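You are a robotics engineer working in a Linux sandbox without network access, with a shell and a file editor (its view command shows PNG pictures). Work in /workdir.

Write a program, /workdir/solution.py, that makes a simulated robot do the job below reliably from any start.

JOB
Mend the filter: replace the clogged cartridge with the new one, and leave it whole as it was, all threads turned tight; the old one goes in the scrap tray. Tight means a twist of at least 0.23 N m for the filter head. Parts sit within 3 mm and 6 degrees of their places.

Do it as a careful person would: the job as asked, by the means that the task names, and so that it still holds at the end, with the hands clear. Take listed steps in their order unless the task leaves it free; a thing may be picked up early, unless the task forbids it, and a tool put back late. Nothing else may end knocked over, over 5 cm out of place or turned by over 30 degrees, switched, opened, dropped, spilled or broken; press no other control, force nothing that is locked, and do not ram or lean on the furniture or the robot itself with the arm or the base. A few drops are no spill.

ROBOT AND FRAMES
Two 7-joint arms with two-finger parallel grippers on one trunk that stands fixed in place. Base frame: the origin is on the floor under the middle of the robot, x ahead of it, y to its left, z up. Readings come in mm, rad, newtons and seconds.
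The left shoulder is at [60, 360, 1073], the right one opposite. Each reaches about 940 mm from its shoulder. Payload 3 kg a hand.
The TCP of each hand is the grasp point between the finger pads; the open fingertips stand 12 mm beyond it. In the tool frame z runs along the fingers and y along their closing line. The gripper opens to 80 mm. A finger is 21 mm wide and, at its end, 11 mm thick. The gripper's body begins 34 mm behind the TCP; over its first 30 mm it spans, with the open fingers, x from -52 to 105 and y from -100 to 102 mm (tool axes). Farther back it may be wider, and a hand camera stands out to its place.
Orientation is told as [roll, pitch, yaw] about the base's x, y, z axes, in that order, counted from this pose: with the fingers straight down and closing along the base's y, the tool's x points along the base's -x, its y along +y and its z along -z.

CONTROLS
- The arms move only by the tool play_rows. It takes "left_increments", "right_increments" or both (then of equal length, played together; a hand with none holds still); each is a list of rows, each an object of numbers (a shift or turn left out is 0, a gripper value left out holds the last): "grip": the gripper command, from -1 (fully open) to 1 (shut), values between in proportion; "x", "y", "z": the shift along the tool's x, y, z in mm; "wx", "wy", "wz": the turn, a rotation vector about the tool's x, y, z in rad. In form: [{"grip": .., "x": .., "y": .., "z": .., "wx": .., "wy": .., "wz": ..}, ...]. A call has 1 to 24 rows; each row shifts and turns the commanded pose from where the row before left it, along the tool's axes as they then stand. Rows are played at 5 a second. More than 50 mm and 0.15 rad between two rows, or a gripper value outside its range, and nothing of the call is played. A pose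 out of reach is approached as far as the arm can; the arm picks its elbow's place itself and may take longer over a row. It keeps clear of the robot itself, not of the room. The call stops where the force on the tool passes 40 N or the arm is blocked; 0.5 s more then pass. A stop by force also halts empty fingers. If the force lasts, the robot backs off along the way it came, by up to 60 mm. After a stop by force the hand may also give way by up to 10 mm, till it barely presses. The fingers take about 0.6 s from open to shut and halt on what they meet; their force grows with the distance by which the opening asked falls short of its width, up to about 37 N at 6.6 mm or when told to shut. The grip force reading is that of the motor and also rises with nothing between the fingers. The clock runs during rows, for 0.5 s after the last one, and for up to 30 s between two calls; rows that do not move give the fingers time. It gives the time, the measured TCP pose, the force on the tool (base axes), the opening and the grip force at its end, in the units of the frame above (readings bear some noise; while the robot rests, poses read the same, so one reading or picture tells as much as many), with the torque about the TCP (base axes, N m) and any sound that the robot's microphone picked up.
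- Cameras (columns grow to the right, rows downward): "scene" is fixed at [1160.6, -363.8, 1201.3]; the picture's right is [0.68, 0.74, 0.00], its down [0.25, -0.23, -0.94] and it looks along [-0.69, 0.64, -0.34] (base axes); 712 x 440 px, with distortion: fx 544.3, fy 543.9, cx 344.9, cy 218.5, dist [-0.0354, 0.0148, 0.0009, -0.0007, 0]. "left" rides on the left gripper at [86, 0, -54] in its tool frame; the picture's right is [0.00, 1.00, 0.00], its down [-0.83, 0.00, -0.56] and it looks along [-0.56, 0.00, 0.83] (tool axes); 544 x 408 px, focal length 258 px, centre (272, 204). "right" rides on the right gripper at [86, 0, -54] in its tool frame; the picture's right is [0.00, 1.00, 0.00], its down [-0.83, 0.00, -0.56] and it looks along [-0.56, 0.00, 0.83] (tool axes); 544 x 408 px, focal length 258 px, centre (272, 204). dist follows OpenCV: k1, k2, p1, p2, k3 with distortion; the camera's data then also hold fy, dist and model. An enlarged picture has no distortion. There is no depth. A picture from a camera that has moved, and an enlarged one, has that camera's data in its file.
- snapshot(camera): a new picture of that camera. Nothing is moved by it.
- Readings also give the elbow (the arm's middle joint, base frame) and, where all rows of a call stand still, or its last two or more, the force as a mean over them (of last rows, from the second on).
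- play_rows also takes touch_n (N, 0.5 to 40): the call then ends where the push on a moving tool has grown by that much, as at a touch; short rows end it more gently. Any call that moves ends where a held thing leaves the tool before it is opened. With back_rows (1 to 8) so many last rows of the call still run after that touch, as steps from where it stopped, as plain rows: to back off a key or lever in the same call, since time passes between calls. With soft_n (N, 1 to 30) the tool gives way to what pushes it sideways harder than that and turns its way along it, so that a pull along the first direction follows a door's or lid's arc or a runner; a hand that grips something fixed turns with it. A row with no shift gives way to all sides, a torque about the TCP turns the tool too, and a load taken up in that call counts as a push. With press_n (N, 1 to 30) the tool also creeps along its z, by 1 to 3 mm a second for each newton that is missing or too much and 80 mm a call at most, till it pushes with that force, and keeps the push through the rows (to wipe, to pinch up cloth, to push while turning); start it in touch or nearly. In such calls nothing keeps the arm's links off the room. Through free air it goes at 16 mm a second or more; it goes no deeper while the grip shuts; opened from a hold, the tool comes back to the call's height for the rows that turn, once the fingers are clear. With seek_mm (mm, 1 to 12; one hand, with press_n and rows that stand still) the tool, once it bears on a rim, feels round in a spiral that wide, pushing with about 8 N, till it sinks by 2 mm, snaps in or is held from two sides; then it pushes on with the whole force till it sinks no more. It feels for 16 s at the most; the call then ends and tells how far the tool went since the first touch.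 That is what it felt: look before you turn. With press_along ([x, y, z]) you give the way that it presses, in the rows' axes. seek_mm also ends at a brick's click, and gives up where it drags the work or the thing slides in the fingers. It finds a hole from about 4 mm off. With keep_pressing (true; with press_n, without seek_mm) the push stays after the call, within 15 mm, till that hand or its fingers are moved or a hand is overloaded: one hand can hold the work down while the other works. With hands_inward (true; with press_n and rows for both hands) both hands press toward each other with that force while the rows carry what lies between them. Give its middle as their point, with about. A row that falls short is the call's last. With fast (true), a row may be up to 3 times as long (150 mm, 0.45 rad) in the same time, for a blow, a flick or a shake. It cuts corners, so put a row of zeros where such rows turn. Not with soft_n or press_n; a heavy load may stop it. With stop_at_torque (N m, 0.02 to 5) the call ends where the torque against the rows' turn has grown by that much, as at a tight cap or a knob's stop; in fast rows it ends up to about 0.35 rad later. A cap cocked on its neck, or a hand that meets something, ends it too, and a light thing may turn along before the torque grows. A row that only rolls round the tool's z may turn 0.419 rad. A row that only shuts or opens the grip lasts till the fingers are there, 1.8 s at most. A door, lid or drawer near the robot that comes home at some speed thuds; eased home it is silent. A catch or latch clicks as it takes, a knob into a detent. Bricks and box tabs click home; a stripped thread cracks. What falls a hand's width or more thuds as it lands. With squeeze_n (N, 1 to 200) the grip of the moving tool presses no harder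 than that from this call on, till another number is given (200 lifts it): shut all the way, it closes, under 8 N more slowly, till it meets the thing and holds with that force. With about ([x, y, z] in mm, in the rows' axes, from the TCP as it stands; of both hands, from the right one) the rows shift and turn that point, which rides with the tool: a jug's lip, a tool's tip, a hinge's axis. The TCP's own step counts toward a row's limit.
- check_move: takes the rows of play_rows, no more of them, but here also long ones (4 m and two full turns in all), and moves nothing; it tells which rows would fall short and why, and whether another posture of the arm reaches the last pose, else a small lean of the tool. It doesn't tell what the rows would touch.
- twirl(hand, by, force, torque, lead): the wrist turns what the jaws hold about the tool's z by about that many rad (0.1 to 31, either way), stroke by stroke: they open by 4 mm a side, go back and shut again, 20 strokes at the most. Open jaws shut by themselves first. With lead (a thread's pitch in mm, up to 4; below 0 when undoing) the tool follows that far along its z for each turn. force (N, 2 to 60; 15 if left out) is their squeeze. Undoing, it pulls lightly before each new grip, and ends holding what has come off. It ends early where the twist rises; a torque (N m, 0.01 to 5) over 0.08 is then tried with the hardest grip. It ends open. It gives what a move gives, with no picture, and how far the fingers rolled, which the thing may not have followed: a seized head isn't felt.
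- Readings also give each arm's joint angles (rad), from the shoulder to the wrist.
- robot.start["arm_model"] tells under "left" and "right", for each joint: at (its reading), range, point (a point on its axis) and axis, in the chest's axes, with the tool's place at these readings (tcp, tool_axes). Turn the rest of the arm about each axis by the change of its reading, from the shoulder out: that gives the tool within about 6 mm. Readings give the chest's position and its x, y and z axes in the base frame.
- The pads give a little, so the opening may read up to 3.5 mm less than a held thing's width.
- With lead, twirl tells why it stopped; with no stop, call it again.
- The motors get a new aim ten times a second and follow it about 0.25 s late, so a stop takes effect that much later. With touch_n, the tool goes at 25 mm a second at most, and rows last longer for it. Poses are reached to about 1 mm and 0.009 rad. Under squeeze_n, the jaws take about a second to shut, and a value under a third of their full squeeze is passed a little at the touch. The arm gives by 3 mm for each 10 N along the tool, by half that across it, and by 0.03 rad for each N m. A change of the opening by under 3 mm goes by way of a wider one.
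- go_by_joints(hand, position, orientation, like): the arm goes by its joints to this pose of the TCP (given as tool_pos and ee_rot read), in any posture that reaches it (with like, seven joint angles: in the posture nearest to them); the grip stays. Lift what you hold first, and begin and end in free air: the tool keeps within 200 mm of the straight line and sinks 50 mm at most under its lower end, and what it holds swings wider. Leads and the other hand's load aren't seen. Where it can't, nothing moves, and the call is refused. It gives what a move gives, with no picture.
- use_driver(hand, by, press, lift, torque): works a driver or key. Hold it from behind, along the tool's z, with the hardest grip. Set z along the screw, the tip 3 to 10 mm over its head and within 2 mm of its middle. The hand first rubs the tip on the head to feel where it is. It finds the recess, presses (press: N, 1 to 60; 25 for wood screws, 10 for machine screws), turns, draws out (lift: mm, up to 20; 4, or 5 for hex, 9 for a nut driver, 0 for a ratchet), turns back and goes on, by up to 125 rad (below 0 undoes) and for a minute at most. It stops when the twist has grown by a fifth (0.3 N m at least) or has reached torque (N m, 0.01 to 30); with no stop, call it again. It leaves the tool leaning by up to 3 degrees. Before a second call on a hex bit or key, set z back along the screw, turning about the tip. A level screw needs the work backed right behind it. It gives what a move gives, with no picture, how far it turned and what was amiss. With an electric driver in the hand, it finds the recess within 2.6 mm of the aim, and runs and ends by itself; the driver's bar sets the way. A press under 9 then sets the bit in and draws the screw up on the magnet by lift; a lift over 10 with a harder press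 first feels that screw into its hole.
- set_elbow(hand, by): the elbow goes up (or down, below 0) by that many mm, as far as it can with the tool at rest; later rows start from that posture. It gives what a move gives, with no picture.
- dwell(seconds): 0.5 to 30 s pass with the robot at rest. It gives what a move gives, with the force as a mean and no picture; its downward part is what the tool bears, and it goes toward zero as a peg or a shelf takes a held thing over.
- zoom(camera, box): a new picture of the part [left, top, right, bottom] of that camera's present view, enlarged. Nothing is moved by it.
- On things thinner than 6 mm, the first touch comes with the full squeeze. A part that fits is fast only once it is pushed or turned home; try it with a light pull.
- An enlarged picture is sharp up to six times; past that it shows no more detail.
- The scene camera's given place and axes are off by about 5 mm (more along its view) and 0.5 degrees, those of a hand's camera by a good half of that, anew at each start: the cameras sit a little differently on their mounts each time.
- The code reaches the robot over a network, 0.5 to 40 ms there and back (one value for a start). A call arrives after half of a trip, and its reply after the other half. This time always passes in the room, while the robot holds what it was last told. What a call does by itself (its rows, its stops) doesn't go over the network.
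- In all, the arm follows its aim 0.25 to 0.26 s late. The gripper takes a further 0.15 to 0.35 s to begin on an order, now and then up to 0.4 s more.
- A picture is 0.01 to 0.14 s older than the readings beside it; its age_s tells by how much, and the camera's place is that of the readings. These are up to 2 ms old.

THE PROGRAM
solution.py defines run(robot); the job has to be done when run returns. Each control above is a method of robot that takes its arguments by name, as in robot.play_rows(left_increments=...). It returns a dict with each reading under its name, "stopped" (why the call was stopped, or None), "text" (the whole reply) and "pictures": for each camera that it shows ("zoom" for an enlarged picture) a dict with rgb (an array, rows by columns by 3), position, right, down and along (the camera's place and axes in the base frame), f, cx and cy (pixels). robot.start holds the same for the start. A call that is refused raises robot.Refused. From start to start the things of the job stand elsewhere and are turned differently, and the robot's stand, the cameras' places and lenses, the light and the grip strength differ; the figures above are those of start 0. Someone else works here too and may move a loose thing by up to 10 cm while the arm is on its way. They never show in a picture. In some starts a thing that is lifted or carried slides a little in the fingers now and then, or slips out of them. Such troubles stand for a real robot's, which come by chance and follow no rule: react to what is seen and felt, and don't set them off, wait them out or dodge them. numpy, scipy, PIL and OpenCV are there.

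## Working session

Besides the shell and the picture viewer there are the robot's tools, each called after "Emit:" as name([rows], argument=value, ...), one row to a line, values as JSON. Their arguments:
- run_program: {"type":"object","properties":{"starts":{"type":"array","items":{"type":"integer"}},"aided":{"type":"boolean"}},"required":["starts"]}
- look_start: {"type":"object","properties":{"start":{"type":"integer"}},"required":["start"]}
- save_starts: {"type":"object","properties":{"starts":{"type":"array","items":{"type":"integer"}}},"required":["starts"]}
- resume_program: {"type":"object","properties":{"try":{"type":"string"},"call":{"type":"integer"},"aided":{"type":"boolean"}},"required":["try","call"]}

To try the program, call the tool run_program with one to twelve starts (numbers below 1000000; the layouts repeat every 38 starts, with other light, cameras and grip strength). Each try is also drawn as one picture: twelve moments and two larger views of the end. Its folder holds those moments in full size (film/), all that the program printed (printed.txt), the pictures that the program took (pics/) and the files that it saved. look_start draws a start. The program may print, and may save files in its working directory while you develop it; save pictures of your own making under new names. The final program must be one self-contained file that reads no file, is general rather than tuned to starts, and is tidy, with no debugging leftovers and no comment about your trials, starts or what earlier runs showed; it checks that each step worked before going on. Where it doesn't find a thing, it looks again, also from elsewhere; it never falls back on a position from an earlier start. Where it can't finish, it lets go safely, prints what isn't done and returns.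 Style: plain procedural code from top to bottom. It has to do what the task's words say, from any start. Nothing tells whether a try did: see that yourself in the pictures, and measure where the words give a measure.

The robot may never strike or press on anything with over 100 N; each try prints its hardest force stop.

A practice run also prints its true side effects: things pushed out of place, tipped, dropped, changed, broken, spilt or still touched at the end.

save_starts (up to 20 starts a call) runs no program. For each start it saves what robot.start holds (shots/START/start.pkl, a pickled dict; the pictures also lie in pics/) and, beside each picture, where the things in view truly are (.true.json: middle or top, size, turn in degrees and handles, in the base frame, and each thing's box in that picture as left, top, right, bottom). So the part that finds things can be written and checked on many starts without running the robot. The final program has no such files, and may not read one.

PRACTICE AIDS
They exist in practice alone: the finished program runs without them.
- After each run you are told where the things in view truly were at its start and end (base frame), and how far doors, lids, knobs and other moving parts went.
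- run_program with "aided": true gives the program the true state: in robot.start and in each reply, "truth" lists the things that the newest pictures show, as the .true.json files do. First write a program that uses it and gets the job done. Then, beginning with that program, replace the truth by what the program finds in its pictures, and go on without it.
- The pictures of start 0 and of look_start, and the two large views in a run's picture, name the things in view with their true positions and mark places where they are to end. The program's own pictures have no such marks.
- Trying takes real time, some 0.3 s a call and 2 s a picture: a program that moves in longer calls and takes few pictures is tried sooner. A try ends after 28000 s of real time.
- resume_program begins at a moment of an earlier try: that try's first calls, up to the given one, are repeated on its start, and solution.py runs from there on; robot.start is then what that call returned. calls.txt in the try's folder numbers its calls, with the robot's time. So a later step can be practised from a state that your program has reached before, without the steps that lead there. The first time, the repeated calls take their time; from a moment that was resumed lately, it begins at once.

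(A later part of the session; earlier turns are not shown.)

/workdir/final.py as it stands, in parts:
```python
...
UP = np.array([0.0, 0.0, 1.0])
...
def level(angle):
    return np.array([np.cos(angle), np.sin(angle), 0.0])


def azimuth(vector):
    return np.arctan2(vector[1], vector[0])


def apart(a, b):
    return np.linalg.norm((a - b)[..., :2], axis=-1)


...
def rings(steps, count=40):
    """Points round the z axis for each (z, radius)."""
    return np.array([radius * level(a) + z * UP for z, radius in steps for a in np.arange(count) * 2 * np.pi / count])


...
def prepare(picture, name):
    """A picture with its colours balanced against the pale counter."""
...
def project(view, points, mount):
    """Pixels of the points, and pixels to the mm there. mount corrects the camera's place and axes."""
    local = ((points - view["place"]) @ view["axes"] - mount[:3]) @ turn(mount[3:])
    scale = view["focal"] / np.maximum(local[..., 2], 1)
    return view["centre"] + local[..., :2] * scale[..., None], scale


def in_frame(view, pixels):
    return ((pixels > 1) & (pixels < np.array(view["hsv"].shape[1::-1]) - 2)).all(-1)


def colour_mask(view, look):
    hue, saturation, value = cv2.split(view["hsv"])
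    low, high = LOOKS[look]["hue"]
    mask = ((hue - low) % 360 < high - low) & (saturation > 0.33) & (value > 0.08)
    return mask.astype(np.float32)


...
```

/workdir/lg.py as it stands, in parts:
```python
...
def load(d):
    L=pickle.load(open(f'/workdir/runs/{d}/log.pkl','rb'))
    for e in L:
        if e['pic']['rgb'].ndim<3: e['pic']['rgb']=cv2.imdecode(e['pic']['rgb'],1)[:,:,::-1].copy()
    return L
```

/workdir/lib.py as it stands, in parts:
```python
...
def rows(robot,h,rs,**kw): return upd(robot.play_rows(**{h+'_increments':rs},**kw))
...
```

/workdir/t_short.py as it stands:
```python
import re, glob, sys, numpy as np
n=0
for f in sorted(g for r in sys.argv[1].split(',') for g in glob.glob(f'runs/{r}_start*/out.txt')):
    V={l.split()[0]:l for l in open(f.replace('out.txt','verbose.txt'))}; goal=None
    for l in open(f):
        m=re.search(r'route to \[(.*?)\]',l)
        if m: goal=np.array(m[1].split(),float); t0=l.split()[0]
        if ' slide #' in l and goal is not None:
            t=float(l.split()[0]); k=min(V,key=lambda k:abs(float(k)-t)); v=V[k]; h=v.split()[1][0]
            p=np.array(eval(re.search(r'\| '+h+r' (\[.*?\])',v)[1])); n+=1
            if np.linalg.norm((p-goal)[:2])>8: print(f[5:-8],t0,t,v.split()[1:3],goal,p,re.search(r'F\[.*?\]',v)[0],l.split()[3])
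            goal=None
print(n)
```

```bash
cd /workdir; awk '$1>240 && $1<760' runs/040_start137/out.txt | cut -c1-250
```

```text
 264.7  undo_thread r [ 633.9 -100.5  930.4] yaw 2.78 lean 0.00 w 24.0 turned 67 
 271.2  route to [ 775.6 -100.5  838. ] n 15 z [119, 119, 92, 16, 16] 
 280.1  slide #20 head [ 775.9 -100.2  850.8] err [-0.  -1.1  0.8] dyaw -0.2 tilt 0/1 True True [-0.2  0.4  0.8] [-0.2  0.4 -0. ] 
 285.8  release r [ 774.7 -101.   838.9] yaw 1.61 lean 0.01 w 24.0 ['head [ 774.7 -100.5  836.6]']
 290.1  locate #[21] head [774.3 -98.7 835.7] err [-0.7  0.3 -0.3] dyaw 0.5 tilt 0/0 [0.85] 
 290.1  shift old in_the_tray
 308.8   locate #[22] old [ 634.7 -101.6  834.7] err [-0.3 -0.6 -0.3] tilt 0/0 [1.0] 
 321.6   seize old r [ 635.2 -100.5  873.8] yaw 0.39 lean 0.00 w 41.2 dz 0.1 
 321.6   route to [679.6  55.4 872.8] n 19 z [98, 98, 12, 12, 46, 46, 46] [3s]
 333.5   slide #25 old [679.1  53.2 879.7] err [-0.9  0.2 -0.3] tilt 0/0 False True [ 0.2  0.  -0.2] [-0.1  2.6 -0.1] 
 333.5   locate #[25] tray [678.7  51.6 792.2] err [-3.3 -1.4  0.2] dyaw -0.4 tilt 0/0 [0.76] 
 339.1   release r [680.7  52.  872.7] yaw 0.35 lean 0.00 w 41.2 ['old [679.9  51.8 833.6]']
 343.2   locate #[26] old [680.1  51.3 833.7] err [-0.9 -0.7 -0.3] tilt 0/0 [1.0] 
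 343.2  shift new in_the_bowl
 355.4   locate #[27] new [811.  108.8 829.7] err [-0.   0.8 -0.3] tilt 0/0 [1.0] 
 369.6   seize new l [810.8 109.6 869. ] yaw -0.39 lean 0.24 w 41.3 dz 0.3 
 369.6   route to [633.3 -99.7 874. ] n 23 z [12, 45, 45, 45, 13, 12, 97, 97] [5s]
 383.3   slide #30 new [635.  -99.7 930.8] err [ 0.  -0.7 18.8] tilt 0/1 <<<< True False [ 4.9  0.2 -4.2] [-2.7 11.5  0.7] 
 383.3   locate #[30] bowl NOT FOUND [0.22, 0.24] 
 419.9   !! shift Trouble('something is in the way of the new cartridge')
 419.9  AT l [ 635.2 -101.6  899.6] yaw -0.39 lean 0.24 w 40.9 #32 bowl [635.0, -101.0, 819.0] y-92.0 t0 | new [635.0, -101.0, 841.0] y116.0 t1 | head [775.0, -99.0, 814.0] y-87.0 t0 | tray [682.0, 53.0, 792.0] y-148.0 t0 | old [681.0, 52.0, 834.0] y
 419.9  let_go 
 419.9   route to [675.1 180.2 869. ] n 35 z [103, 103, 17, 17, 50, 50, 50, 17, 17, 17, 17, 17] [6s]
 438.8   slide #35 new [675.4 180.1 846.4] err [-21.6   7.1  13.4] tilt 0/28 <<<< False False [ 3.4 -0.2  8. ] [0.  1.6 0. ] 
 450.4  look_over 
 456.4   locate #[36] head [773.3 -99.5 835.7] err [-1.7 -0.5 -0.3] dyaw -0.5 tilt 0/0 [0.92] 
 463.0   locate #[37] tray [678.9  55.3 792.2] err [-3.1  2.3  0.2] dyaw 0.3 tilt 0/0 [0.76] 
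 464.9   locate #[38] new NOT FOUND [0.23] 
 468.3   locate #[38, 39] new [675.2 185.1 800.7] err [ 1.2  2.1 -0.3] tilt 90/90 [0.11, 0.07, 0.08, 0.67, 0.6, 0.66, 0.51, 0.26, 0.03, 0.66, 0.66, 0.45, 0.39, 0.67, 0.08] [3s]
 477.6   locate #[40] bowl [ 632.3 -101.6  818.7] err [-2.7 -1.6 -0.3] tilt 0/0 [0.71] 
 483.8   locate #[41] old [680.5  52.6 833.7] err [-0.5  0.6 -0.3] tilt 0/0 [1.0] 
 483.8  shift new out_of_the_way
 492.4   locate #[42] new [674.1 184.2 800.7] err [ 0.1  1.2 -0.3] tilt 90/90 [0.85] 
 503.4   seize new l [655.6 191.3 804. ] yaw -0.34 lean 0.26 w 41.1 dz -0.7 
 503.4   route to [673.5 257.6 849.5] n 27 z [-25, -16, -8, -1, 5, 10, 14, 17, 17] 
 512.0   slide #45 new [675.7 258.8 847.1] err [ 0.7 -0.2  1.1] tilt 0/1 True True [ 1.2 -0.7  0.8] [-0.4  0.2 -0.5] 
 516.6   release l [675.7 258.  850.5] yaw -2.30 lean 1.30 w 41.1 ['new [677.8 260.4 830.7]']
 521.0   locate #[46] new [676.2 261.5 829.7] err [ 0.2  0.5 -0.3] tilt 0/0 [1.0] 
 521.0  shift new in_the_bowl
 532.1   locate #[47] new [676.5 261.3 829.7] err [ 0.5  0.3 -0.3] tilt 0/0 [0.99] 
 544.7   seize new l [676.9 260.4 869.2] yaw -0.39 lean 0.01 w 40.9 dz 0.5 
 544.7   route to [ 633.  -101.8  874.2] n 37 z [11, 11, 11, 11, 11, 11, 45, 45, 11, 11, 12, 97, 97] [5s]
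 561.9   slide #50 new [ 631.5 -100.7  932. ] err [ 0.5  0.3 -0. ] tilt 0/0 True True [ 0.7 -0.  -0.1] [-0.1  1.2  0. ] 
 561.9   locate #[50] bowl [ 651.1 -104.7  818.7] err [16.1 -4.7 -0.3] tilt 0/0 <<<< [0.32, 0.32] 
 561.9   route to [ 651.7 -104.9  874.2] n 3 z [98] 
 564.9   slide #51 new [ 650.3 -105.1  931.3] err [ 0.3 -0.1 -0.7] tilt 0/0 True True [0.6 0.1 0. ] [0.  0.7 0. ] 
 564.9   locate #[51] bowl [ 644.7 -104.8  818.7] err [ 9.7 -4.8 -0.3] tilt 0/0 <<<< [0.36, 0.38] 
 598.4   !! shift Trouble('something is in the way of the new cartridge')
 598.4  AT l [ 646.4 -108.5  953.5] yaw -0.44 lean 0.01 w 40.7 #52 bowl [635.0, -100.0, 819.0] y-92.0 t0 | new [645.0, -108.0, 914.0] y7.0 t0 | head [775.0, -99.0, 814.0] y-87.0 t0 | tray [682.0, 53.0, 792.0] y-148.0 t0 | old [681.0, 52.0, 834.0] y-9
 598.4  let_go 
 598.4   route to [786.3 139.8 869.2] n 23 z [103, 103, 25, 17, 50, 50, 50, 17] [4s]
 612.0   slide #55 new [787.  140.1 848. ] err [-0.   0.1 -0. ] tilt 0/0 True True [-0.5  0.4 -0.6] [-0.  -0.3 -0. ] 
 615.6   release l [785.8 140.3 869.4] yaw -0.44 lean 0.01 w 40.7 ['new [785.2 140.3 829.9]']
 619.7   locate #[56] new [785.8 140.7 829.7] err [ 0.8  0.7 -0.3] tilt 0/0 [1.0] 
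 622.8  look_over 
 629.5   locate #[57] head [772.9 -99.7 835.7] err [-2.1 -0.7 -0.3] dyaw -1.9 tilt 0/0 [0.94] 
 636.1   locate #[58] tray [678.7  55.  792.2] err [-3.3  2.   0.2] dyaw 0.2 tilt 0/0 [0.75] 
 638.1   locate #[59] new [784.8 141.1 829.7] err [-0.2  1.1 -0.3] tilt 0/0 [1.0] 
 644.5   locate #[60] bowl [ 632.5 -101.4  818.7] err [-2.5 -1.4 -0.3] tilt 0/0 [0.77] 
 650.8   locate #[61] old [680.6  52.4 833.7] err [-0.4  0.4 -0.3] tilt 0/0 [1.0] 
 650.8  shift new in_the_bowl
 656.6   locate #[62] new [785.5 140.9 829.7] err [ 0.5  0.9 -0.3] tilt 0/0 [1.0] 
 666.4   seize new l [785.6 140.5 868.9] yaw -0.39 lean 0.00 w 41.1 dz 0.2 
 666.4   route to [ 632.8 -101.6  873.9] n 26 z [11, 11, 45, 45, 45, 11, 11, 97, 97] [5s]
 680.2   slide #65 new [ 631.4 -101.4  932.7] err [ 0.4  0.6 -0.3] tilt 0/0 True True [ 1.   0.2 -0. ] [ 0.   0.2 -0.1] 
 680.2   locate #[65] bowl [ 651.4 -104.6  818.7] err [16.4 -4.6 -0.3] tilt 0/0 <<<< [0.35, 0.17] 
 680.2   route to [ 651.7 -104.8  873.9] n 3 z [98] 
 683.3   slide #66 new [ 652.  -105.2  932.8] err [-0.  -0.2 -0.2] tilt 0/0 True True [0.8 0.3 0.1] [ 0.2  0.4 -0.2] 
 683.3   locate #[66] bowl [ 644.3 -104.5  818.7] err [ 9.3 -4.5 -0.3] tilt 0/0 <<<< [0.32, 0.34] 
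 717.2   !! shift Trouble('something is in the way of the new cartridge')
 717.2  AT l [ 645.6 -107.1  954.6] yaw -0.40 lean 0.01 w 40.6 #67 bowl [635.0, -100.0, 819.0] y-92.0 t0 | new [645.0, -107.0, 914.0] y9.0 t0 | head [775.0, -99.0, 814.0] y-87.0 t0 | tray [682.0, 53.0, 792.0] y-148.0 t0 | old [681.0, 52.0, 834.0] y-9
 717.2  let_go 
 717.2   route to [785.8 139.8 868.9] n 23 z [102, 102, 25, 16, 50, 50, 50, 17] [4s]
 730.2   slide #70 new [786.  140.2 845.6] err [0.  0.2 1.6] tilt 0/0 True True [-0.2 -0.2  0.1] [ 0.1 -0.6  0.1] 
 733.6   release l [786.4 139.7 870.5] yaw -0.40 lean 0.00 w 40.6 ['new [786.1 139.7 831.3]']
 737.7   locate #[71] new [786.7 140.3 829.7] err [ 0.7  0.3 -0.3] tilt 0/0 [1.0] 
 740.9  look_over 
 747.5   locate #[72] head [773.1 -99.1 835.7] err [-1.9 -0.1 -0.3] dyaw -0.6 tilt 0/0 [0.92] 
 754.2   locate #[73] tray [678.6  55.9 792.2] err [-3.4  2.9  0.2] dyaw 0.1 tilt 0/0 <<<< [0.76] 
 756.1   locate #[74] new [785.7 140.4 829.7] err [-0.3  0.4 -0.3] tilt 0/0 [1.0] 
```

```bash
cd /workdir && awk '$1>440' runs/040_start164/out.txt | cut -c1-200 | grep -v "route\|slide"; echo; grep -v "route\|slide" runs/040_start134/out.txt | awk '$1>50 && $1<330' | cut -c1-260; python3 t_short.py 040
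```

```text
 444.6   locate #[39] head [581.9 181.4 907.8] err [-0.2  0.3 -1.2] dyaw -0.0 tilt 0/0 [0.83] 
 453.3  clamp l [578.8 180.8 823.7] yaw -0.00 lean 1.43 w 54.5 elbows 372 
 453.3  tighten_thread turned -3.5 z 908.7
 470.4   seek r [580.1 176.2 911.2] yaw 1.49 lean 0.01 w 23.9 turned -2.8
 496.2   STOP stopped in row 16 (left hand): the arm was blocked (arm near the other arm); the commanded pose is now the measured one
 496.2   twist -1.54 True T 0.03 turned 120.4 z 907.1 
 501.4   nip_up False T 0.04 turned 114.7 
 607.3   STOP stopped in row 19 (right hand): the torque grew by the amount asked; the commanded pose is now the measured one
 607.3   twist -1.60 True T -0.15 turned 15.5 z 901.5 
 628.2   nip_up True T 0.80 turned -5.9 
 628.2  tighten_thread True elbows 358 torque 0.80 z 901.4 turned -5.9 
 628.2  undo_thread 
 740.5  undo_thread r [581.8 179.9 928. ] yaw -3.13 lean 0.01 w 24.1 turned 92 
 746.7  tighten_thread turned -3.4 z 909.1
 763.8   seek r [582.9 179.7 910.8] yaw 1.42 lean 0.00 w 24.1 turned -7.3
 894.5   STOP stopped in row 20 (right hand): the torque grew by the amount asked; the commanded pose is now the measured one
 894.5   twist -1.60 True T -0.22 turned 12.7 z 901.2 
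 907.6   nip_up True T 0.35 turned -1.0 
 907.6  tighten_thread True elbows 379 torque 0.35 z 900.9 turned -1.0 
 907.6  release r [581.8 180.6 903.2] yaw 1.53 lean 0.00 w 23.9 ['head [581.7 179.1 900.9]']
 917.5  shift filter back_home
 931.1   locate #[40] filter [582.8 180.4 901. ] err [ 0.8 -0.6 -0. ] dyaw 0.2 tilt 0/0 [0.84] 
 940.3   seize filter l [583.  179.7 904. ] yaw -1.60 lean 0.00 w 24.0 dz 0.7 
 947.1   release l [610.8 273.4 904.1] yaw -1.63 lean 0.01 w 24.0 ['filter [610.9 274.1 901.8]']
 951.2   locate #[44] filter [613.6 273.9 901. ] err [ 0.6 -0.1  0. ] dyaw -0.6 tilt 0/0 [0.84] 
 951.2  shift filter back_home
 953.7   locate #[45] filter [613.6 273.8 901. ] err [ 0.6 -0.3  0. ] dyaw -0.6 tilt 0/0 [0.84] 
 964.3   seize filter l [612.4 272.9 903.2] yaw -1.63 lean 0.00 w 23.8 dz -0.1 
 969.8   release l [609.4 273.5 903.6] yaw -1.63 lean 0.00 w 23.8 ['filter [609.5 274.4 901.3]']
 973.7   locate #[49] filter [610.9 273.9 901. ] err [ 0.9 -1.2  0. ] dyaw -0.5 tilt 0/0 [0.87] 
 973.7  look_over 
 976.8   locate #[50] tray [742.9 138.8 792.5] err [-1.1 -0.2  0.5] dyaw 0.3 tilt 0/0 [0.86] 
 978.1   locate #[51] old [742.2 137.3 834. ] err [ 0.2 -0.7 -0. ] tilt 0/0 [1.0] 
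 980.2   locate #[52] filter [609.5 274.9 901. ] err [-0.5 -0.1  0. ] dyaw 0.1 tilt 0/0 [0.82] 
 982.8  END cpu 53 pics 53 bowl [610.0, 275.0, 819.0] y-93.0 t0 | new [582.0, 180.0, 835.0] y116.0 t0 | head [610.0, 275.0, 879.0] y-93.0 t0 | tray [744.0, 139.0, 792.0] y63.0 t0 | old [742.0, 138.0, 

  51.5   locate #[5] new [742.5 197.7 829.9] err [-0.5 -0.3 -0.1] tilt 0/0 [1.0] 
  53.8   locate #[6] tray [649.8   2.  792.4] err [-2.2  1.   0.4] dyaw 0.6 tilt 0/0 [1.0] 
  57.4  survey bare 2753 ends (np.float64(-251.9872441176912), np.float64(639.7299976739769)) scene [ 0.3  1.2 -7.8] 
  57.4  shift filter at_the_edge
  63.4   locate #[8] filter [788.1  53.4 900.9] err [-0.9  0.4 -0.1] dyaw 0.8 tilt 0/0 [0.84] 
  76.7   seize filter l [787.3  52.8 906.3] yaw -1.22 lean 0.25 w 24.4 dz 3.1 
  81.6   !! shift Trouble('a part slipped out of the fingers')
  81.6  AT l [723.7 129.  924.2] yaw -0.85 lean 0.26 w 0.2 #11 bowl [686.0, 94.0, 850.0] y-82.0 t132 | new [743.0, 198.0, 830.0] y39.0 t0 | head [642.0, 92.0, 810.0] y-82.0 t132 | tray [652.0, 1.0, 792.0] y-167.0 t0
  81.6  let_go 
  86.2  look_over 
  88.2   locate #[13] tray [650.8  -7.7 792.4] err [-1.2 -0.7  0.4] dyaw 0.1 tilt 0/0 [0.78] 
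  90.1   locate #[14] filter NOT FOUND [0.0] 
  93.6   locate #[14, 15] filter [654.7  80.4 808.6] err [-0.5 -0.9 -0.3] dyaw 0.1 tilt 90/90 [0.12, 0.18, 0.19, 0.04, 0.02, 0.03, 0.15, 0.63, 0.65, 0.11, 0.3, 0.5, 0.42, 0.36, 0.11] [4s]
 101.2   locate #[16] new [742.4 197.8 829.9] err [-0.6 -0.2 -0.1] tilt 0/0 [0.98] 
 101.2  shift filter out_of_the_way
 101.2   choose_way filter NONE 
 101.2   choose_way filter NONE 
 112.7   locate #[17] new [743.2 198.  829.9] err [ 0.2  0.  -0.1] tilt 0/0 [1.0] 
 123.1   seize new l [743.2 197.9 868.6] yaw 0.00 lean 0.00 w 40.9 dz -0.3 
 131.7   release l [763.5 249.9 868.6] yaw 0.00 lean 0.00 w 40.9 ['new [763.5 249.8 829.9]']
 136.2   locate #[21] new [763.3 249.7 829.9] err [ 0.3 -0.3 -0.1] tilt 0/0 [1.0] 
 152.6   locate #[22] filter [652.4  82.8 808.8] err [-2.8  1.6 -0.5] dyaw 0.1 tilt 89/90 [0.63] 
 164.3   seize filter r [736.7  94.8 813. ] yaw -3.01 lean 0.25 w 55.3 dz 0.1 
 187.1   release r [588.7 229.  821.1] yaw 0.11 lean 1.31 w 54.6 ['filter [594.  229.6 906.2]']
 191.1   locate #[26] filter [587.8 227.1 900.9] err [-1.2 -2.9 -0.1] dyaw -0.1 tilt 0/0 [0.54, 0.53, 0.54, 0.28, 0.12, 0.3, 0.13] 
 191.1  shift filter at_the_edge
 204.8   locate #[27] filter [588.3 230.1 900.9] err [-0.7  0.1 -0.1] dyaw -0.7 tilt 0/0 [0.9] 
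 218.6   seize filter l [588.4 229.2 903.5] yaw -1.84 lean 0.00 w 24.1 dz 0.3 
 229.1   release l [580.  139.  903.5] yaw -1.84 lean 0.01 w 24.1 ['filter [580.2 139.8 901.2]']
 233.6   locate #[31] filter [578.9 139.5 900.9] err [-1.1  0.5 -0.1] dyaw 0.3 tilt 0/0 [0.9] 
 249.6  calibrate right counter 779.9 mount [ 1.4 -0.4  0.3] [-0.   0.1  0. ] [579.6 139.3 900.9] err [-0.4  0.3 -0.1] dyaw 1.1 tilt 0/0 [0.65, 0.66] [6s]
 249.6  clamp filter
 274.7   locate #[35] filter [580.  139.6 900.9] err [-0.   0.6 -0.1] dyaw 0.3 tilt 0/0 [0.82] 
 290.7   locate #[37] filter [580.1 140.1 900.9] err [ 0.1  0.  -0.1] dyaw 0.5 tilt 0/0 [0.79] 
 300.2  clamp l [576.5 139.6 823.9] yaw 0.00 lean 1.43 w 55.2 elbows 392 
 300.2  undo_thread 
101
```

```bash
cd /workdir && cat t_pic.py; cat lg.py | head -40; awk '$1>600 && $1<632' runs/040_start164/verbose.txt | cut -c1-330
```

```text
import sys, json, numpy as np, cv2
from PIL import Image
import final as F
def load(d, n):
    j = json.load(open(f'runs/{d}/pics/{n}.json')); j['rgb'] = np.array(Image.open(f'runs/{d}/pics/{n}.png').convert('RGB'))
    return j, F.prepare(j, n.split('_')[1])
if __name__ == '__main__':
    d = sys.argv[1]; p = np.array(list(map(float, sys.argv[2].split(',')))); yaw = np.radians(float(sys.argv[3]))
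    st = dict(mount={k: np.zeros(6) for k in ('left', 'right', 'scene')}); tiles = []
    for n in sys.argv[4:]:
        j, v = load(d, n)
        q, Q, s = F.fit(st, [v], 'pipe', p, F.upright(yaw), [10, 10, 0.1, .005, .005, .2])
        px, sc = F.project(v, p[None], np.zeros(6)); c = px[0].astype(int); r = int(55 * sc[0])
        m = F.colour_mask(v, 'pipe')
        crop = lambda im: cv2.resize(cv2.getRectSubPix(im, (2 * r, 2 * r), (float(c[0]), float(c[1]))), (300, 300), interpolation=cv2.INTER_NEAREST)
        tiles.append(np.vstack([crop(j['rgb']), crop(np.repeat((m * 255).astype(np.uint8)[..., None], 3, 2))]))
        ends = F.project(v, p + np.array([[29, 0, 9], [-29, 0, 9]]) @ F.upright(yaw).T, np.zeros(6))[0].astype(int)
        print(n, q.round(1), round(s, 2), [np.median(v['hsv'][y-2:y+3, x-2:x+3].reshape(-1, 3), 0).round(2) for x, y in ends])
    Image.fromarray(np.hstack(tiles)).save('v/a.png')
import pickle,cv2,numpy as np
def load(d):
    L=pickle.load(open(f'/workdir/runs/{d}/log.pkl','rb'))
    for e in L:
        if e['pic']['rgb'].ndim<3: e['pic']['rgb']=cv2.imdecode(e['pic']['rgb'],1)[:,:,::-1].copy()
    return L
601.8 right 12 {'x': 0.18, 'y': -0.7, 'z': 18.1} {'touch_n': 4} | l [579.0, 181.0, 824.0] 0.015 F[-0.8, 0.0, 0.5] M[0.04, 0.02, 0.01] w54.5 e[ 204.  157. 1289.] q7 -2.967 | r [581.2, 182.1, 904.1] 3.114 F[0.3, -1.0, 0.1] M[-0.02, 0.01, -0.03] w39.8 e[ 315. -205. 1202.] q7 -2.049 stopped in row 8 (right hand): the force on the to
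602.9 right 1 {'grip': 1.0}  | l [579.0, 181.4, 824.1] 0.024 F[-0.02, 0.62, 0.2] M[0.03, 0.03, 0.01] w54.5 e[ 204.  157. 1289.] q7 -2.965 | r [581.3, 181.7, 904.2] 3.114 F[0.02, -0.95, 0.64] M[-0.03, 0.02, -0.03] w23.9 e[ 312. -204. 1203.] q7 -2.049 
607.3 right 24 {'wz': 1.6} {'press_n': 4, 'stop_at_torque': 0.17} | l [578.6, 181.2, 824.2] 0.044 F[-0.4, -0.6, -0.3] M[0.06, 0.35, 0.16] w54.5 e[ 204.  157. 1289.] q7 -2.962 | r [581.0, 182.1, 903.8] 1.814 F[0.1, 0.0, -0.3] M[0.01, -0.28, -0.15] w23.9 e[ 297. -189. 1215.] q7 -0.826 stopped in row 19 (right hand): the torque gre
608.6 right 4 {'wz': 0.03}  | l [578.5, 181.2, 824.2] 0.03 F[-0.61, -0.52, 0.88] M[-0.07, -0.13, -0.21] w54.5 e[ 204.  157. 1289.] q7 -2.958 | r [580.9, 182.1, 903.8] 1.794 F[0.27, -0.25, 0.73] M[-0.04, -0.01, 0.15] w23.9 e[ 297. -190. 1216.] q7 -0.806 
609.9 right 4 {'wz': 0.03}  | l [578.5, 181.2, 824.1] 0.024 F[-0.99, -0.4, 0.62] M[0.06, -0.17, -0.05] w54.5 e[ 204.  157. 1289.] q7 -2.958 | r [580.9, 182.0, 903.8] 1.772 F[0.61, -0.17, 0.9] M[0.0, -0.01, 0.05] w23.9 e[ 297. -190. 1216.] q7 -0.785 
611.2 right 4 {'wz': 0.03}  | l [578.6, 181.2, 824.1] 0.021 F[-0.47, -0.67, 0.44] M[0.1, -0.19, -0.09] w54.5 e[ 204.  157. 1289.] q7 -2.958 | r [581.0, 181.9, 903.8] 1.75 F[0.6, 0.27, 0.95] M[0.03, -0.01, 0.02] w23.9 e[ 295. -186. 1218.] q7 -0.766 
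612.5 right 4 {'wz': 0.03}  | l [578.6, 181.2, 824.1] 0.021 F[-0.86, -0.58, 0.35] M[0.08, -0.57, -0.16] w54.5 e[ 204.  157. 1289.] q7 -2.958 | r [581.0, 182.0, 903.7] 1.724 F[0.56, 0.08, 0.49] M[0.08, 0.4, 0.18] w23.9 e[ 297. -185. 1215.] q7 -0.742 
613.8 right 4 {'wz': 0.03}  | l [578.6, 181.2, 824.1] 0.019 F[-0.59, -0.32, 0.25] M[0.07, -0.48, -0.15] w54.5 e[ 204.  157. 1289.] q7 -2.958 | r [581.1, 182.0, 903.7] 1.698 F[0.35, -0.08, 0.91] M[0.04, 0.38, 0.18] w23.9 e[ 297. -185. 1215.] q7 -0.717 
615.1 right 4 {'wz': 0.03}  | l [578.6, 181.4, 824.2] 0.028 F[-0.07, 0.34, 0.81] M[0.03, 0.02, -0.13] w54.5 e[ 204.  157. 1289.] q7 -2.957 | r [581.3, 182.3, 903.8] 1.677 F[0.18, -0.52, 0.89] M[0.0, -0.09, 0.17] w23.9 e[ 298. -186. 1217.] q7 -0.698 
616.4 right 4 {'wz': 0.03}  | l [578.6, 181.2, 824.1] 0.026 F[-0.37, -0.28, 0.49] M[0.04, -0.36, -0.19] w54.5 e[ 204.  157. 1289.] q7 -2.957 | r [581.3, 182.1, 903.7] 1.651 F[-0.28, -0.8, 0.48] M[0.02, 0.26, 0.16] w23.9 e[ 298. -186. 1217.] q7 -0.675 
617.7 right 4 {'wz': 0.03}  | l [578.6, 181.1, 824.1] 0.021 F[-0.58, 0.08, 0.38] M[0.03, -0.46, -0.14] w54.5 e[ 204.  157. 1289.] q7 -2.957 | r [581.3, 182.0, 903.7] 1.627 F[-0.12, -0.07, 0.43] M[-0.03, 0.35, 0.17] w23.9 e[ 296. -186. 1219.] q7 -0.653 
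619.0 right 4 {'wz': 0.03}  | l [578.5, 181.2, 824.2] 0.02 F[-0.77, -0.37, 0.37] M[0.15, 0.41, -0.28] w54.5 e[ 204.  157. 1289.] q7 -2.957 | r [581.2, 182.0, 903.8] 1.602 F[0.62, -0.1, 0.49] M[-0.05, -0.36, 0.26] w23.9 e[ 292. -185. 1218.] q7 -0.63 
620.4 right 4 {'wz': 0.03}  | l [578.5, 181.2, 824.1] 0.018 F[-1.01, -0.44, 0.12] M[0.01, 0.31, -0.42] w54.5 e[ 204.  157. 1289.] q7 -2.957 | r [581.2, 181.9, 903.7] 1.58 F[0.27, 0.13, 0.74] M[0.04, -0.2, 0.41] w23.9 e[ 292. -185. 1218.] q7 -0.609 
621.7 right 4 {'wz': 0.03}  | l [578.3, 181.1, 824.1] 0.016 F[-1.97, -0.13, 0.39] M[0.08, -0.55, -0.28] w54.5 e[ 204.  157. 1289.] q7 -2.957 | r [580.8, 181.9, 903.7] 1.552 F[1.44, 0.0, 0.45] M[0.06, 0.32, 0.28] w23.9 e[ 291. -184. 1216.] q7 -0.581 
623.0 right 4 {'wz': 0.03}  | l [578.3, 181.2, 824.1] 0.016 F[-1.39, -0.11, 0.5] M[0.18, 0.06, -0.19] w54.5 e[ 204.  157. 1289.] q7 -2.957 | r [581.0, 182.0, 903.7] 1.531 F[0.86, 0.03, 1.05] M[-0.07, -0.18, 0.15] w23.9 e[ 291. -184. 1216.] q7 -0.56 
624.3 right 4 {'wz': 0.03}  | l [578.3, 181.2, 824.1] 0.016 F[-1.28, -0.19, 0.54] M[0.16, 0.19, -0.33] w54.5 e[ 204.  157. 1289.] q7 -2.955 | r [581.0, 182.0, 903.7] 1.503 F[0.75, -0.34, 0.72] M[-0.05, -0.19, 0.29] w23.9 e[ 295. -185. 1219.] q7 -0.534 
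625.6 right 4 {'wz': 0.03}  | l [578.5, 181.4, 824.1] 0.025 F[-0.8, 0.91, 0.63] M[0.1, -0.01, -0.19] w54.5 e[ 204.  157. 1289.] q7 -2.955 | r [581.3, 182.3, 903.7] 1.48 F[0.13, -1.25, 0.71] M[-0.1, -0.05, 0.19] w23.9 e[ 292. -182. 1217.] q7 -0.515 
626.9 right 4 {'wz': 0.03}  | l [578.5, 181.1, 824.2] 0.024 F[-0.87, 0.13, 0.69] M[0.11, -0.14, -0.34] w54.5 e[ 204.  157. 1289.] q7 -2.953 | r [581.3, 182.0, 903.7] 1.454 F[0.43, -1.08, 0.85] M[-0.03, 0.04, 0.33] w23.9 e[ 292. -181. 1214.] q7 -0.49 
628.2 right 4 {'wz': 0.03}  | l [578.4, 181.0, 824.1] 0.007 F[-1.25, 0.35, 0.62] M[0.09, 0.19, -0.8] w54.5 e[ 204.  157. 1289.] q7 -2.948 | r [581.1, 181.9, 903.7] 1.44 F[0.4, -0.33, 0.4] M[-0.03, -0.25, 0.8] w23.8 e[ 292. -181. 1214.] q7 -0.476 
631.7 right 15 {'z': -0.82, 'wz': -1.72}  | l [578.8, 181.7, 824.1] 0.04 F[0.6, 1.69, 0.51] M[0.0, -0.02, 0.05] w54.5 e[ 204.  157. 1289.] q7 -2.958 | r [581.2, 182.1, 904.4] 3.134 F[-0.48, -1.52, -0.09] M[-0.13, 0.09, -0.02] w24.0 e[ 314. -203. 1206.] q7 -2.075 
```

```bash
cd /workdir && cat > t_show.py <<'E'
import sys, numpy as np, cv2
from PIL import Image
import lg, final as F
L=lg.load(sys.argv[1]); look=sys.argv[2]; rows=[]
for n in map(int,sys.argv[3:]):
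    e=L[n]; v=F.prepare(e['pic'],e['camera']); m=F.colour_mask(v,look)
    rows.append(np.vstack([e['pic']['rgb'],np.repeat((m*255).astype(np.uint8)[...,None],3,2)]))
Image.fromarray(np.hstack(rows)).save('v/a.png')
E
python3 t_show.py 040_start137 bowl 30 50 51
```

```text
(no output)
```

View /workdir/v/a.png

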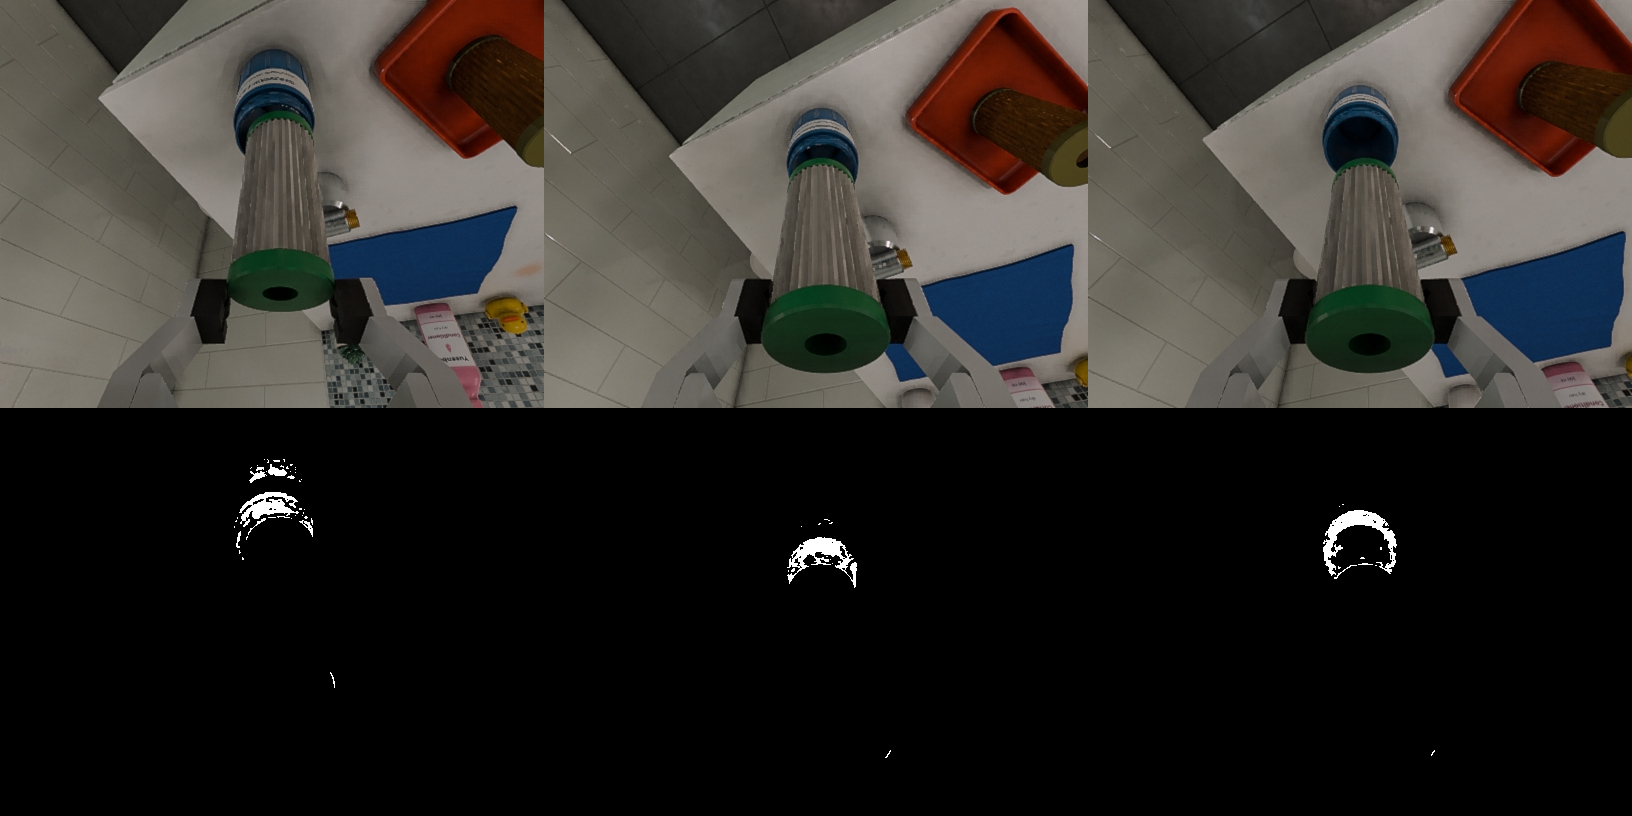

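```bash
cd /workdir && cat t_weak.py; cat > t_hue.py <<'E'
import sys, glob, pickle, numpy as np, cv2
import lg, final as F
from final import *
np.set_printoptions(precision=0,suppress=True,linewidth=200)
rows=[]
for d in sorted(glob.glob('runs/03[4679]_*')+glob.glob('runs/04*_*')):
    try: L=lg.load(d[5:])
    except Exception: continue
    H=[];C=[]
    for n,e in enumerate(L):
        T={t['name']:t for t in e['truth'] or []}
        if 'filter bowl' not in T or T['filter bowl']['tilt']>2 or e['camera']=='scene': continue
        v=prepare(e['pic'],e['camera']); c=np.array(T['filter bowl']['centre'],float)
        a=azimuth(v['place']-c); pts=np.array([c+27*level(a+k)+z*UP for k in np.linspace(-1,1,15) for z in np.linspace(-32,-14,6)])
        px,_=project(v,pts,e['mount'][e['camera']]); ok=in_frame(v,px)
        if ok.sum()<60 or apart(v['place'],c)<60: continue
        h=v['hsv'][px[ok,1].round().astype(int),px[ok,0].round().astype(int)]; b=(h[:,0]>170)&(h[:,0]<250)&(h[:,1]>.33)
        if b.mean()<.7: continue
        H.append(np.median(h[b,0]))
        hs=v['hsv']; m=((hs[...,0]>180)&(hs[...,0]<250)&(hs[...,1]>.5)&(hs[...,2]>.08)).astype(np.uint8)
        hull=cv2.convexHull(project(v,c+rings([(-42,33),(42,33)]),e['mount'][e['camera']])[0].astype(np.int32)); cv2.fillConvexPoly(m,hull,0)
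        if m.sum()>3000: C.append(np.median(hs[...,0][m>0])-H[-1])
    if H: print(d[5:],len(H),np.percentile(H,[0,50,100]),len(C),np.percentile(C,[0,50,100]) if C else '',flush=True)
E
timeout 560 python3 t_hue.py
```

```text
import re, glob, sys, numpy as np, collections
S = collections.defaultdict(list)
for f in sorted(g for r in sys.argv[1].split(',') for g in glob.glob(f'runs/{r}_start*/out.txt')):
    if '036_start143' in f: continue
    for l in open(f):
        m = re.search(r'locate #\[([\d, ]+)\] (\w+) \[.*?\] err \[(.*?)\]( dyaw (\S+))? tilt (\d+)/(\d+)(.*?)\[([\d., ]+)\]', l)
        if m and 'stale' not in m[8]:
            e = np.linalg.norm([float(x) for x in m[3].split()]); y = abs(float(m[5] or 0)); sh = [float(x) for x in m[9].split(',')]
            S[m[2]].append((round(e, 1), y, max(sh), f[5:-8], m[1], m[7]))
        m = re.search(r'locate #\[([\d, ]+)\] (\w+) NOT FOUND', l)
        if m: S[m[2] + ' none'].append(f[5:-8] + '#' + m[1])
for k, v in sorted(S.items()):
    if 'none' in k: print(k, len(v), v[:14] if k[:4] in ('bowl', 'new ', 'old ') else ''); continue
    a = np.array([x[:3] for x in v]); print(k, len(v), 'err', np.percentile(a[:, 0], [50, 90, 99]).round(1), 'share', np.percentile(a[:, 2], [1, 5, 50]).round(2))
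    print('    ', [tuple(map(str, x)) for x in sorted(v, reverse=True) if x[0] > 5.5 or x[1] > 5][:7])
034_start114 27 [206. 206. 208.] 17 [4. 5. 6.]
034_start115 18 [206. 207. 209.] 18 [4. 5. 6.]
034_start116 36 [206. 207. 208.] 28 [3. 4. 6.]
034_start117 24 [207. 208. 210.] 22 [3. 4. 5.]
034_start118 21 [205. 206. 209.] 18 [4. 5. 6.]
034_start119 44 [208. 208. 210.] 40 [3. 5. 6.]
034_start120 31 [206. 207. 209.] 25 [3. 5. 6.]
034_start121 30 [206. 208. 208.] 18 [4. 5. 7.]
034_start122 20 [206. 207. 208.] 15 [6. 7. 8.]
034_start123 21 [207. 208. 210.] 18 [5. 6. 8.]
034_start124 20 [206. 207. 208.] 16 [4. 5. 6.]
034_start125 25 [204. 206. 208.] 15 [5. 5. 7.]
036_start1005 26 [207. 208. 209.] 15 [5. 6. 6.]
036_start1008 23 [207. 208. 209.] 19 [4. 5. 6.]
036_start1011 23 [205. 206. 208.] 15 [5. 6. 6.]
036_start138 30 [206. 207. 208.] 12 [4. 5. 6.]
036_start139 27 [206. 206. 209.] 24 [4. 6. 7.]
036_start140 28 [204. 206. 208.] 19 [4. 5. 6.]
036_start141 24 [206. 207. 210.] 15 [3. 6. 6.]
036_start142 41 [206. 208. 210.] 28 [3. 4. 6.]
036_start143 134 [205. 206. 209.] 76 [5. 7. 7.]
036_start144 23 [206. 207. 208.] 21 [5. 6. 7.]
036_start145 33 [206. 207. 208.] 28 [4. 5. 6.]
036_start146 21 [207. 207. 208.] 14 [5. 7. 7.]
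037_start143 32 [206. 207. 209.] 25 [4. 6. 7.]
037_start147 69 [206. 207. 210.] 50 [2. 4. 6.]
037_start148 31 [205. 207. 208.] 24 [3. 5. 7.]
037_start149 42 [207. 208. 211.] 39 [5. 6. 8.]
037_start150 28 [207. 209. 212.] 25 [2. 6. 7.]
037_start151 27 [206. 207. 209.] 24 [4. 5. 6.]
037_start152 29 [206. 207. 209.] 20 [4. 5. 5.]
037_start153 40 [207. 207. 208.] 36 [5. 6. 7.]
037_start154 45 [205. 207. 208.] 32 [3. 4. 6.]
037_start155 28 [205. 206. 207.] 27 [5. 6. 7.]
037_start156 23 [205. 206. 209.] 19 [4. 6. 7.]
037_start157 32 [206. 207. 208.] 30 [3. 5. 6.]
039_start126 31 [206. 208. 209.] 17 [3. 4. 5.]
039_start127 24 [205. 206. 207.] 19 [6. 6. 7.]
039_start128 24 [205. 206. 207.] 16 [4. 6. 7.]
039_start129 28 [205. 206. 207.] 26 [5. 5. 6.]
039_start130 27 [206. 206. 207.] 27 [5. 6. 7.]
039_start131 23 [205. 206. 207.] 11 [4. 5. 6.]
039_start132 29 [205. 206. 207.] 21 [4. 5. 6.]
039_start133 24 [205. 206. 209.] 17 [5. 6. 8.]
039_start147 27 [206. 208. 210.] 19 [2. 4. 6.]
039_start148 25 [206. 207. 209.] 13 [4. 4. 5.]
039_start152 26 [206. 207. 210.] 17 [4. 5. 6.]
039_start186 34 [204. 206. 207.] 19 [4. 5. 7.]
040_start134 28 [206. 208. 209.] 16 [3. 4. 5.]
040_start135 21 [206. 207. 207.] 18 [5. 6. 6.]
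040_start136 28 [206. 208. 209.] 24 [3. 4. 7.]
040_start137 40 [207. 208. 212.] 38 [2. 5. 6.]
040_start158 21 [206. 207. 208.] 17 [4. 6. 6.]
040_start159 22 [205. 207. 209.] 13 [4. 5. 8.]
040_start160 31 [205. 206. 207.] 20 [4. 5. 6.]
040_start161 22 [206. 207. 208.] 17 [4. 5. 6.]
040_start162 25 [207. 208. 209.] 19 [4. 5. 6.]
040_start163 30 [205. 206. 208.] 20 [4. 5. 6.]
040_start164 21 [204. 207. 209.] 15 [5. 6. 7.]
040_start165 25 [204. 207. 208.] 20 [5. 6. 7.]
```

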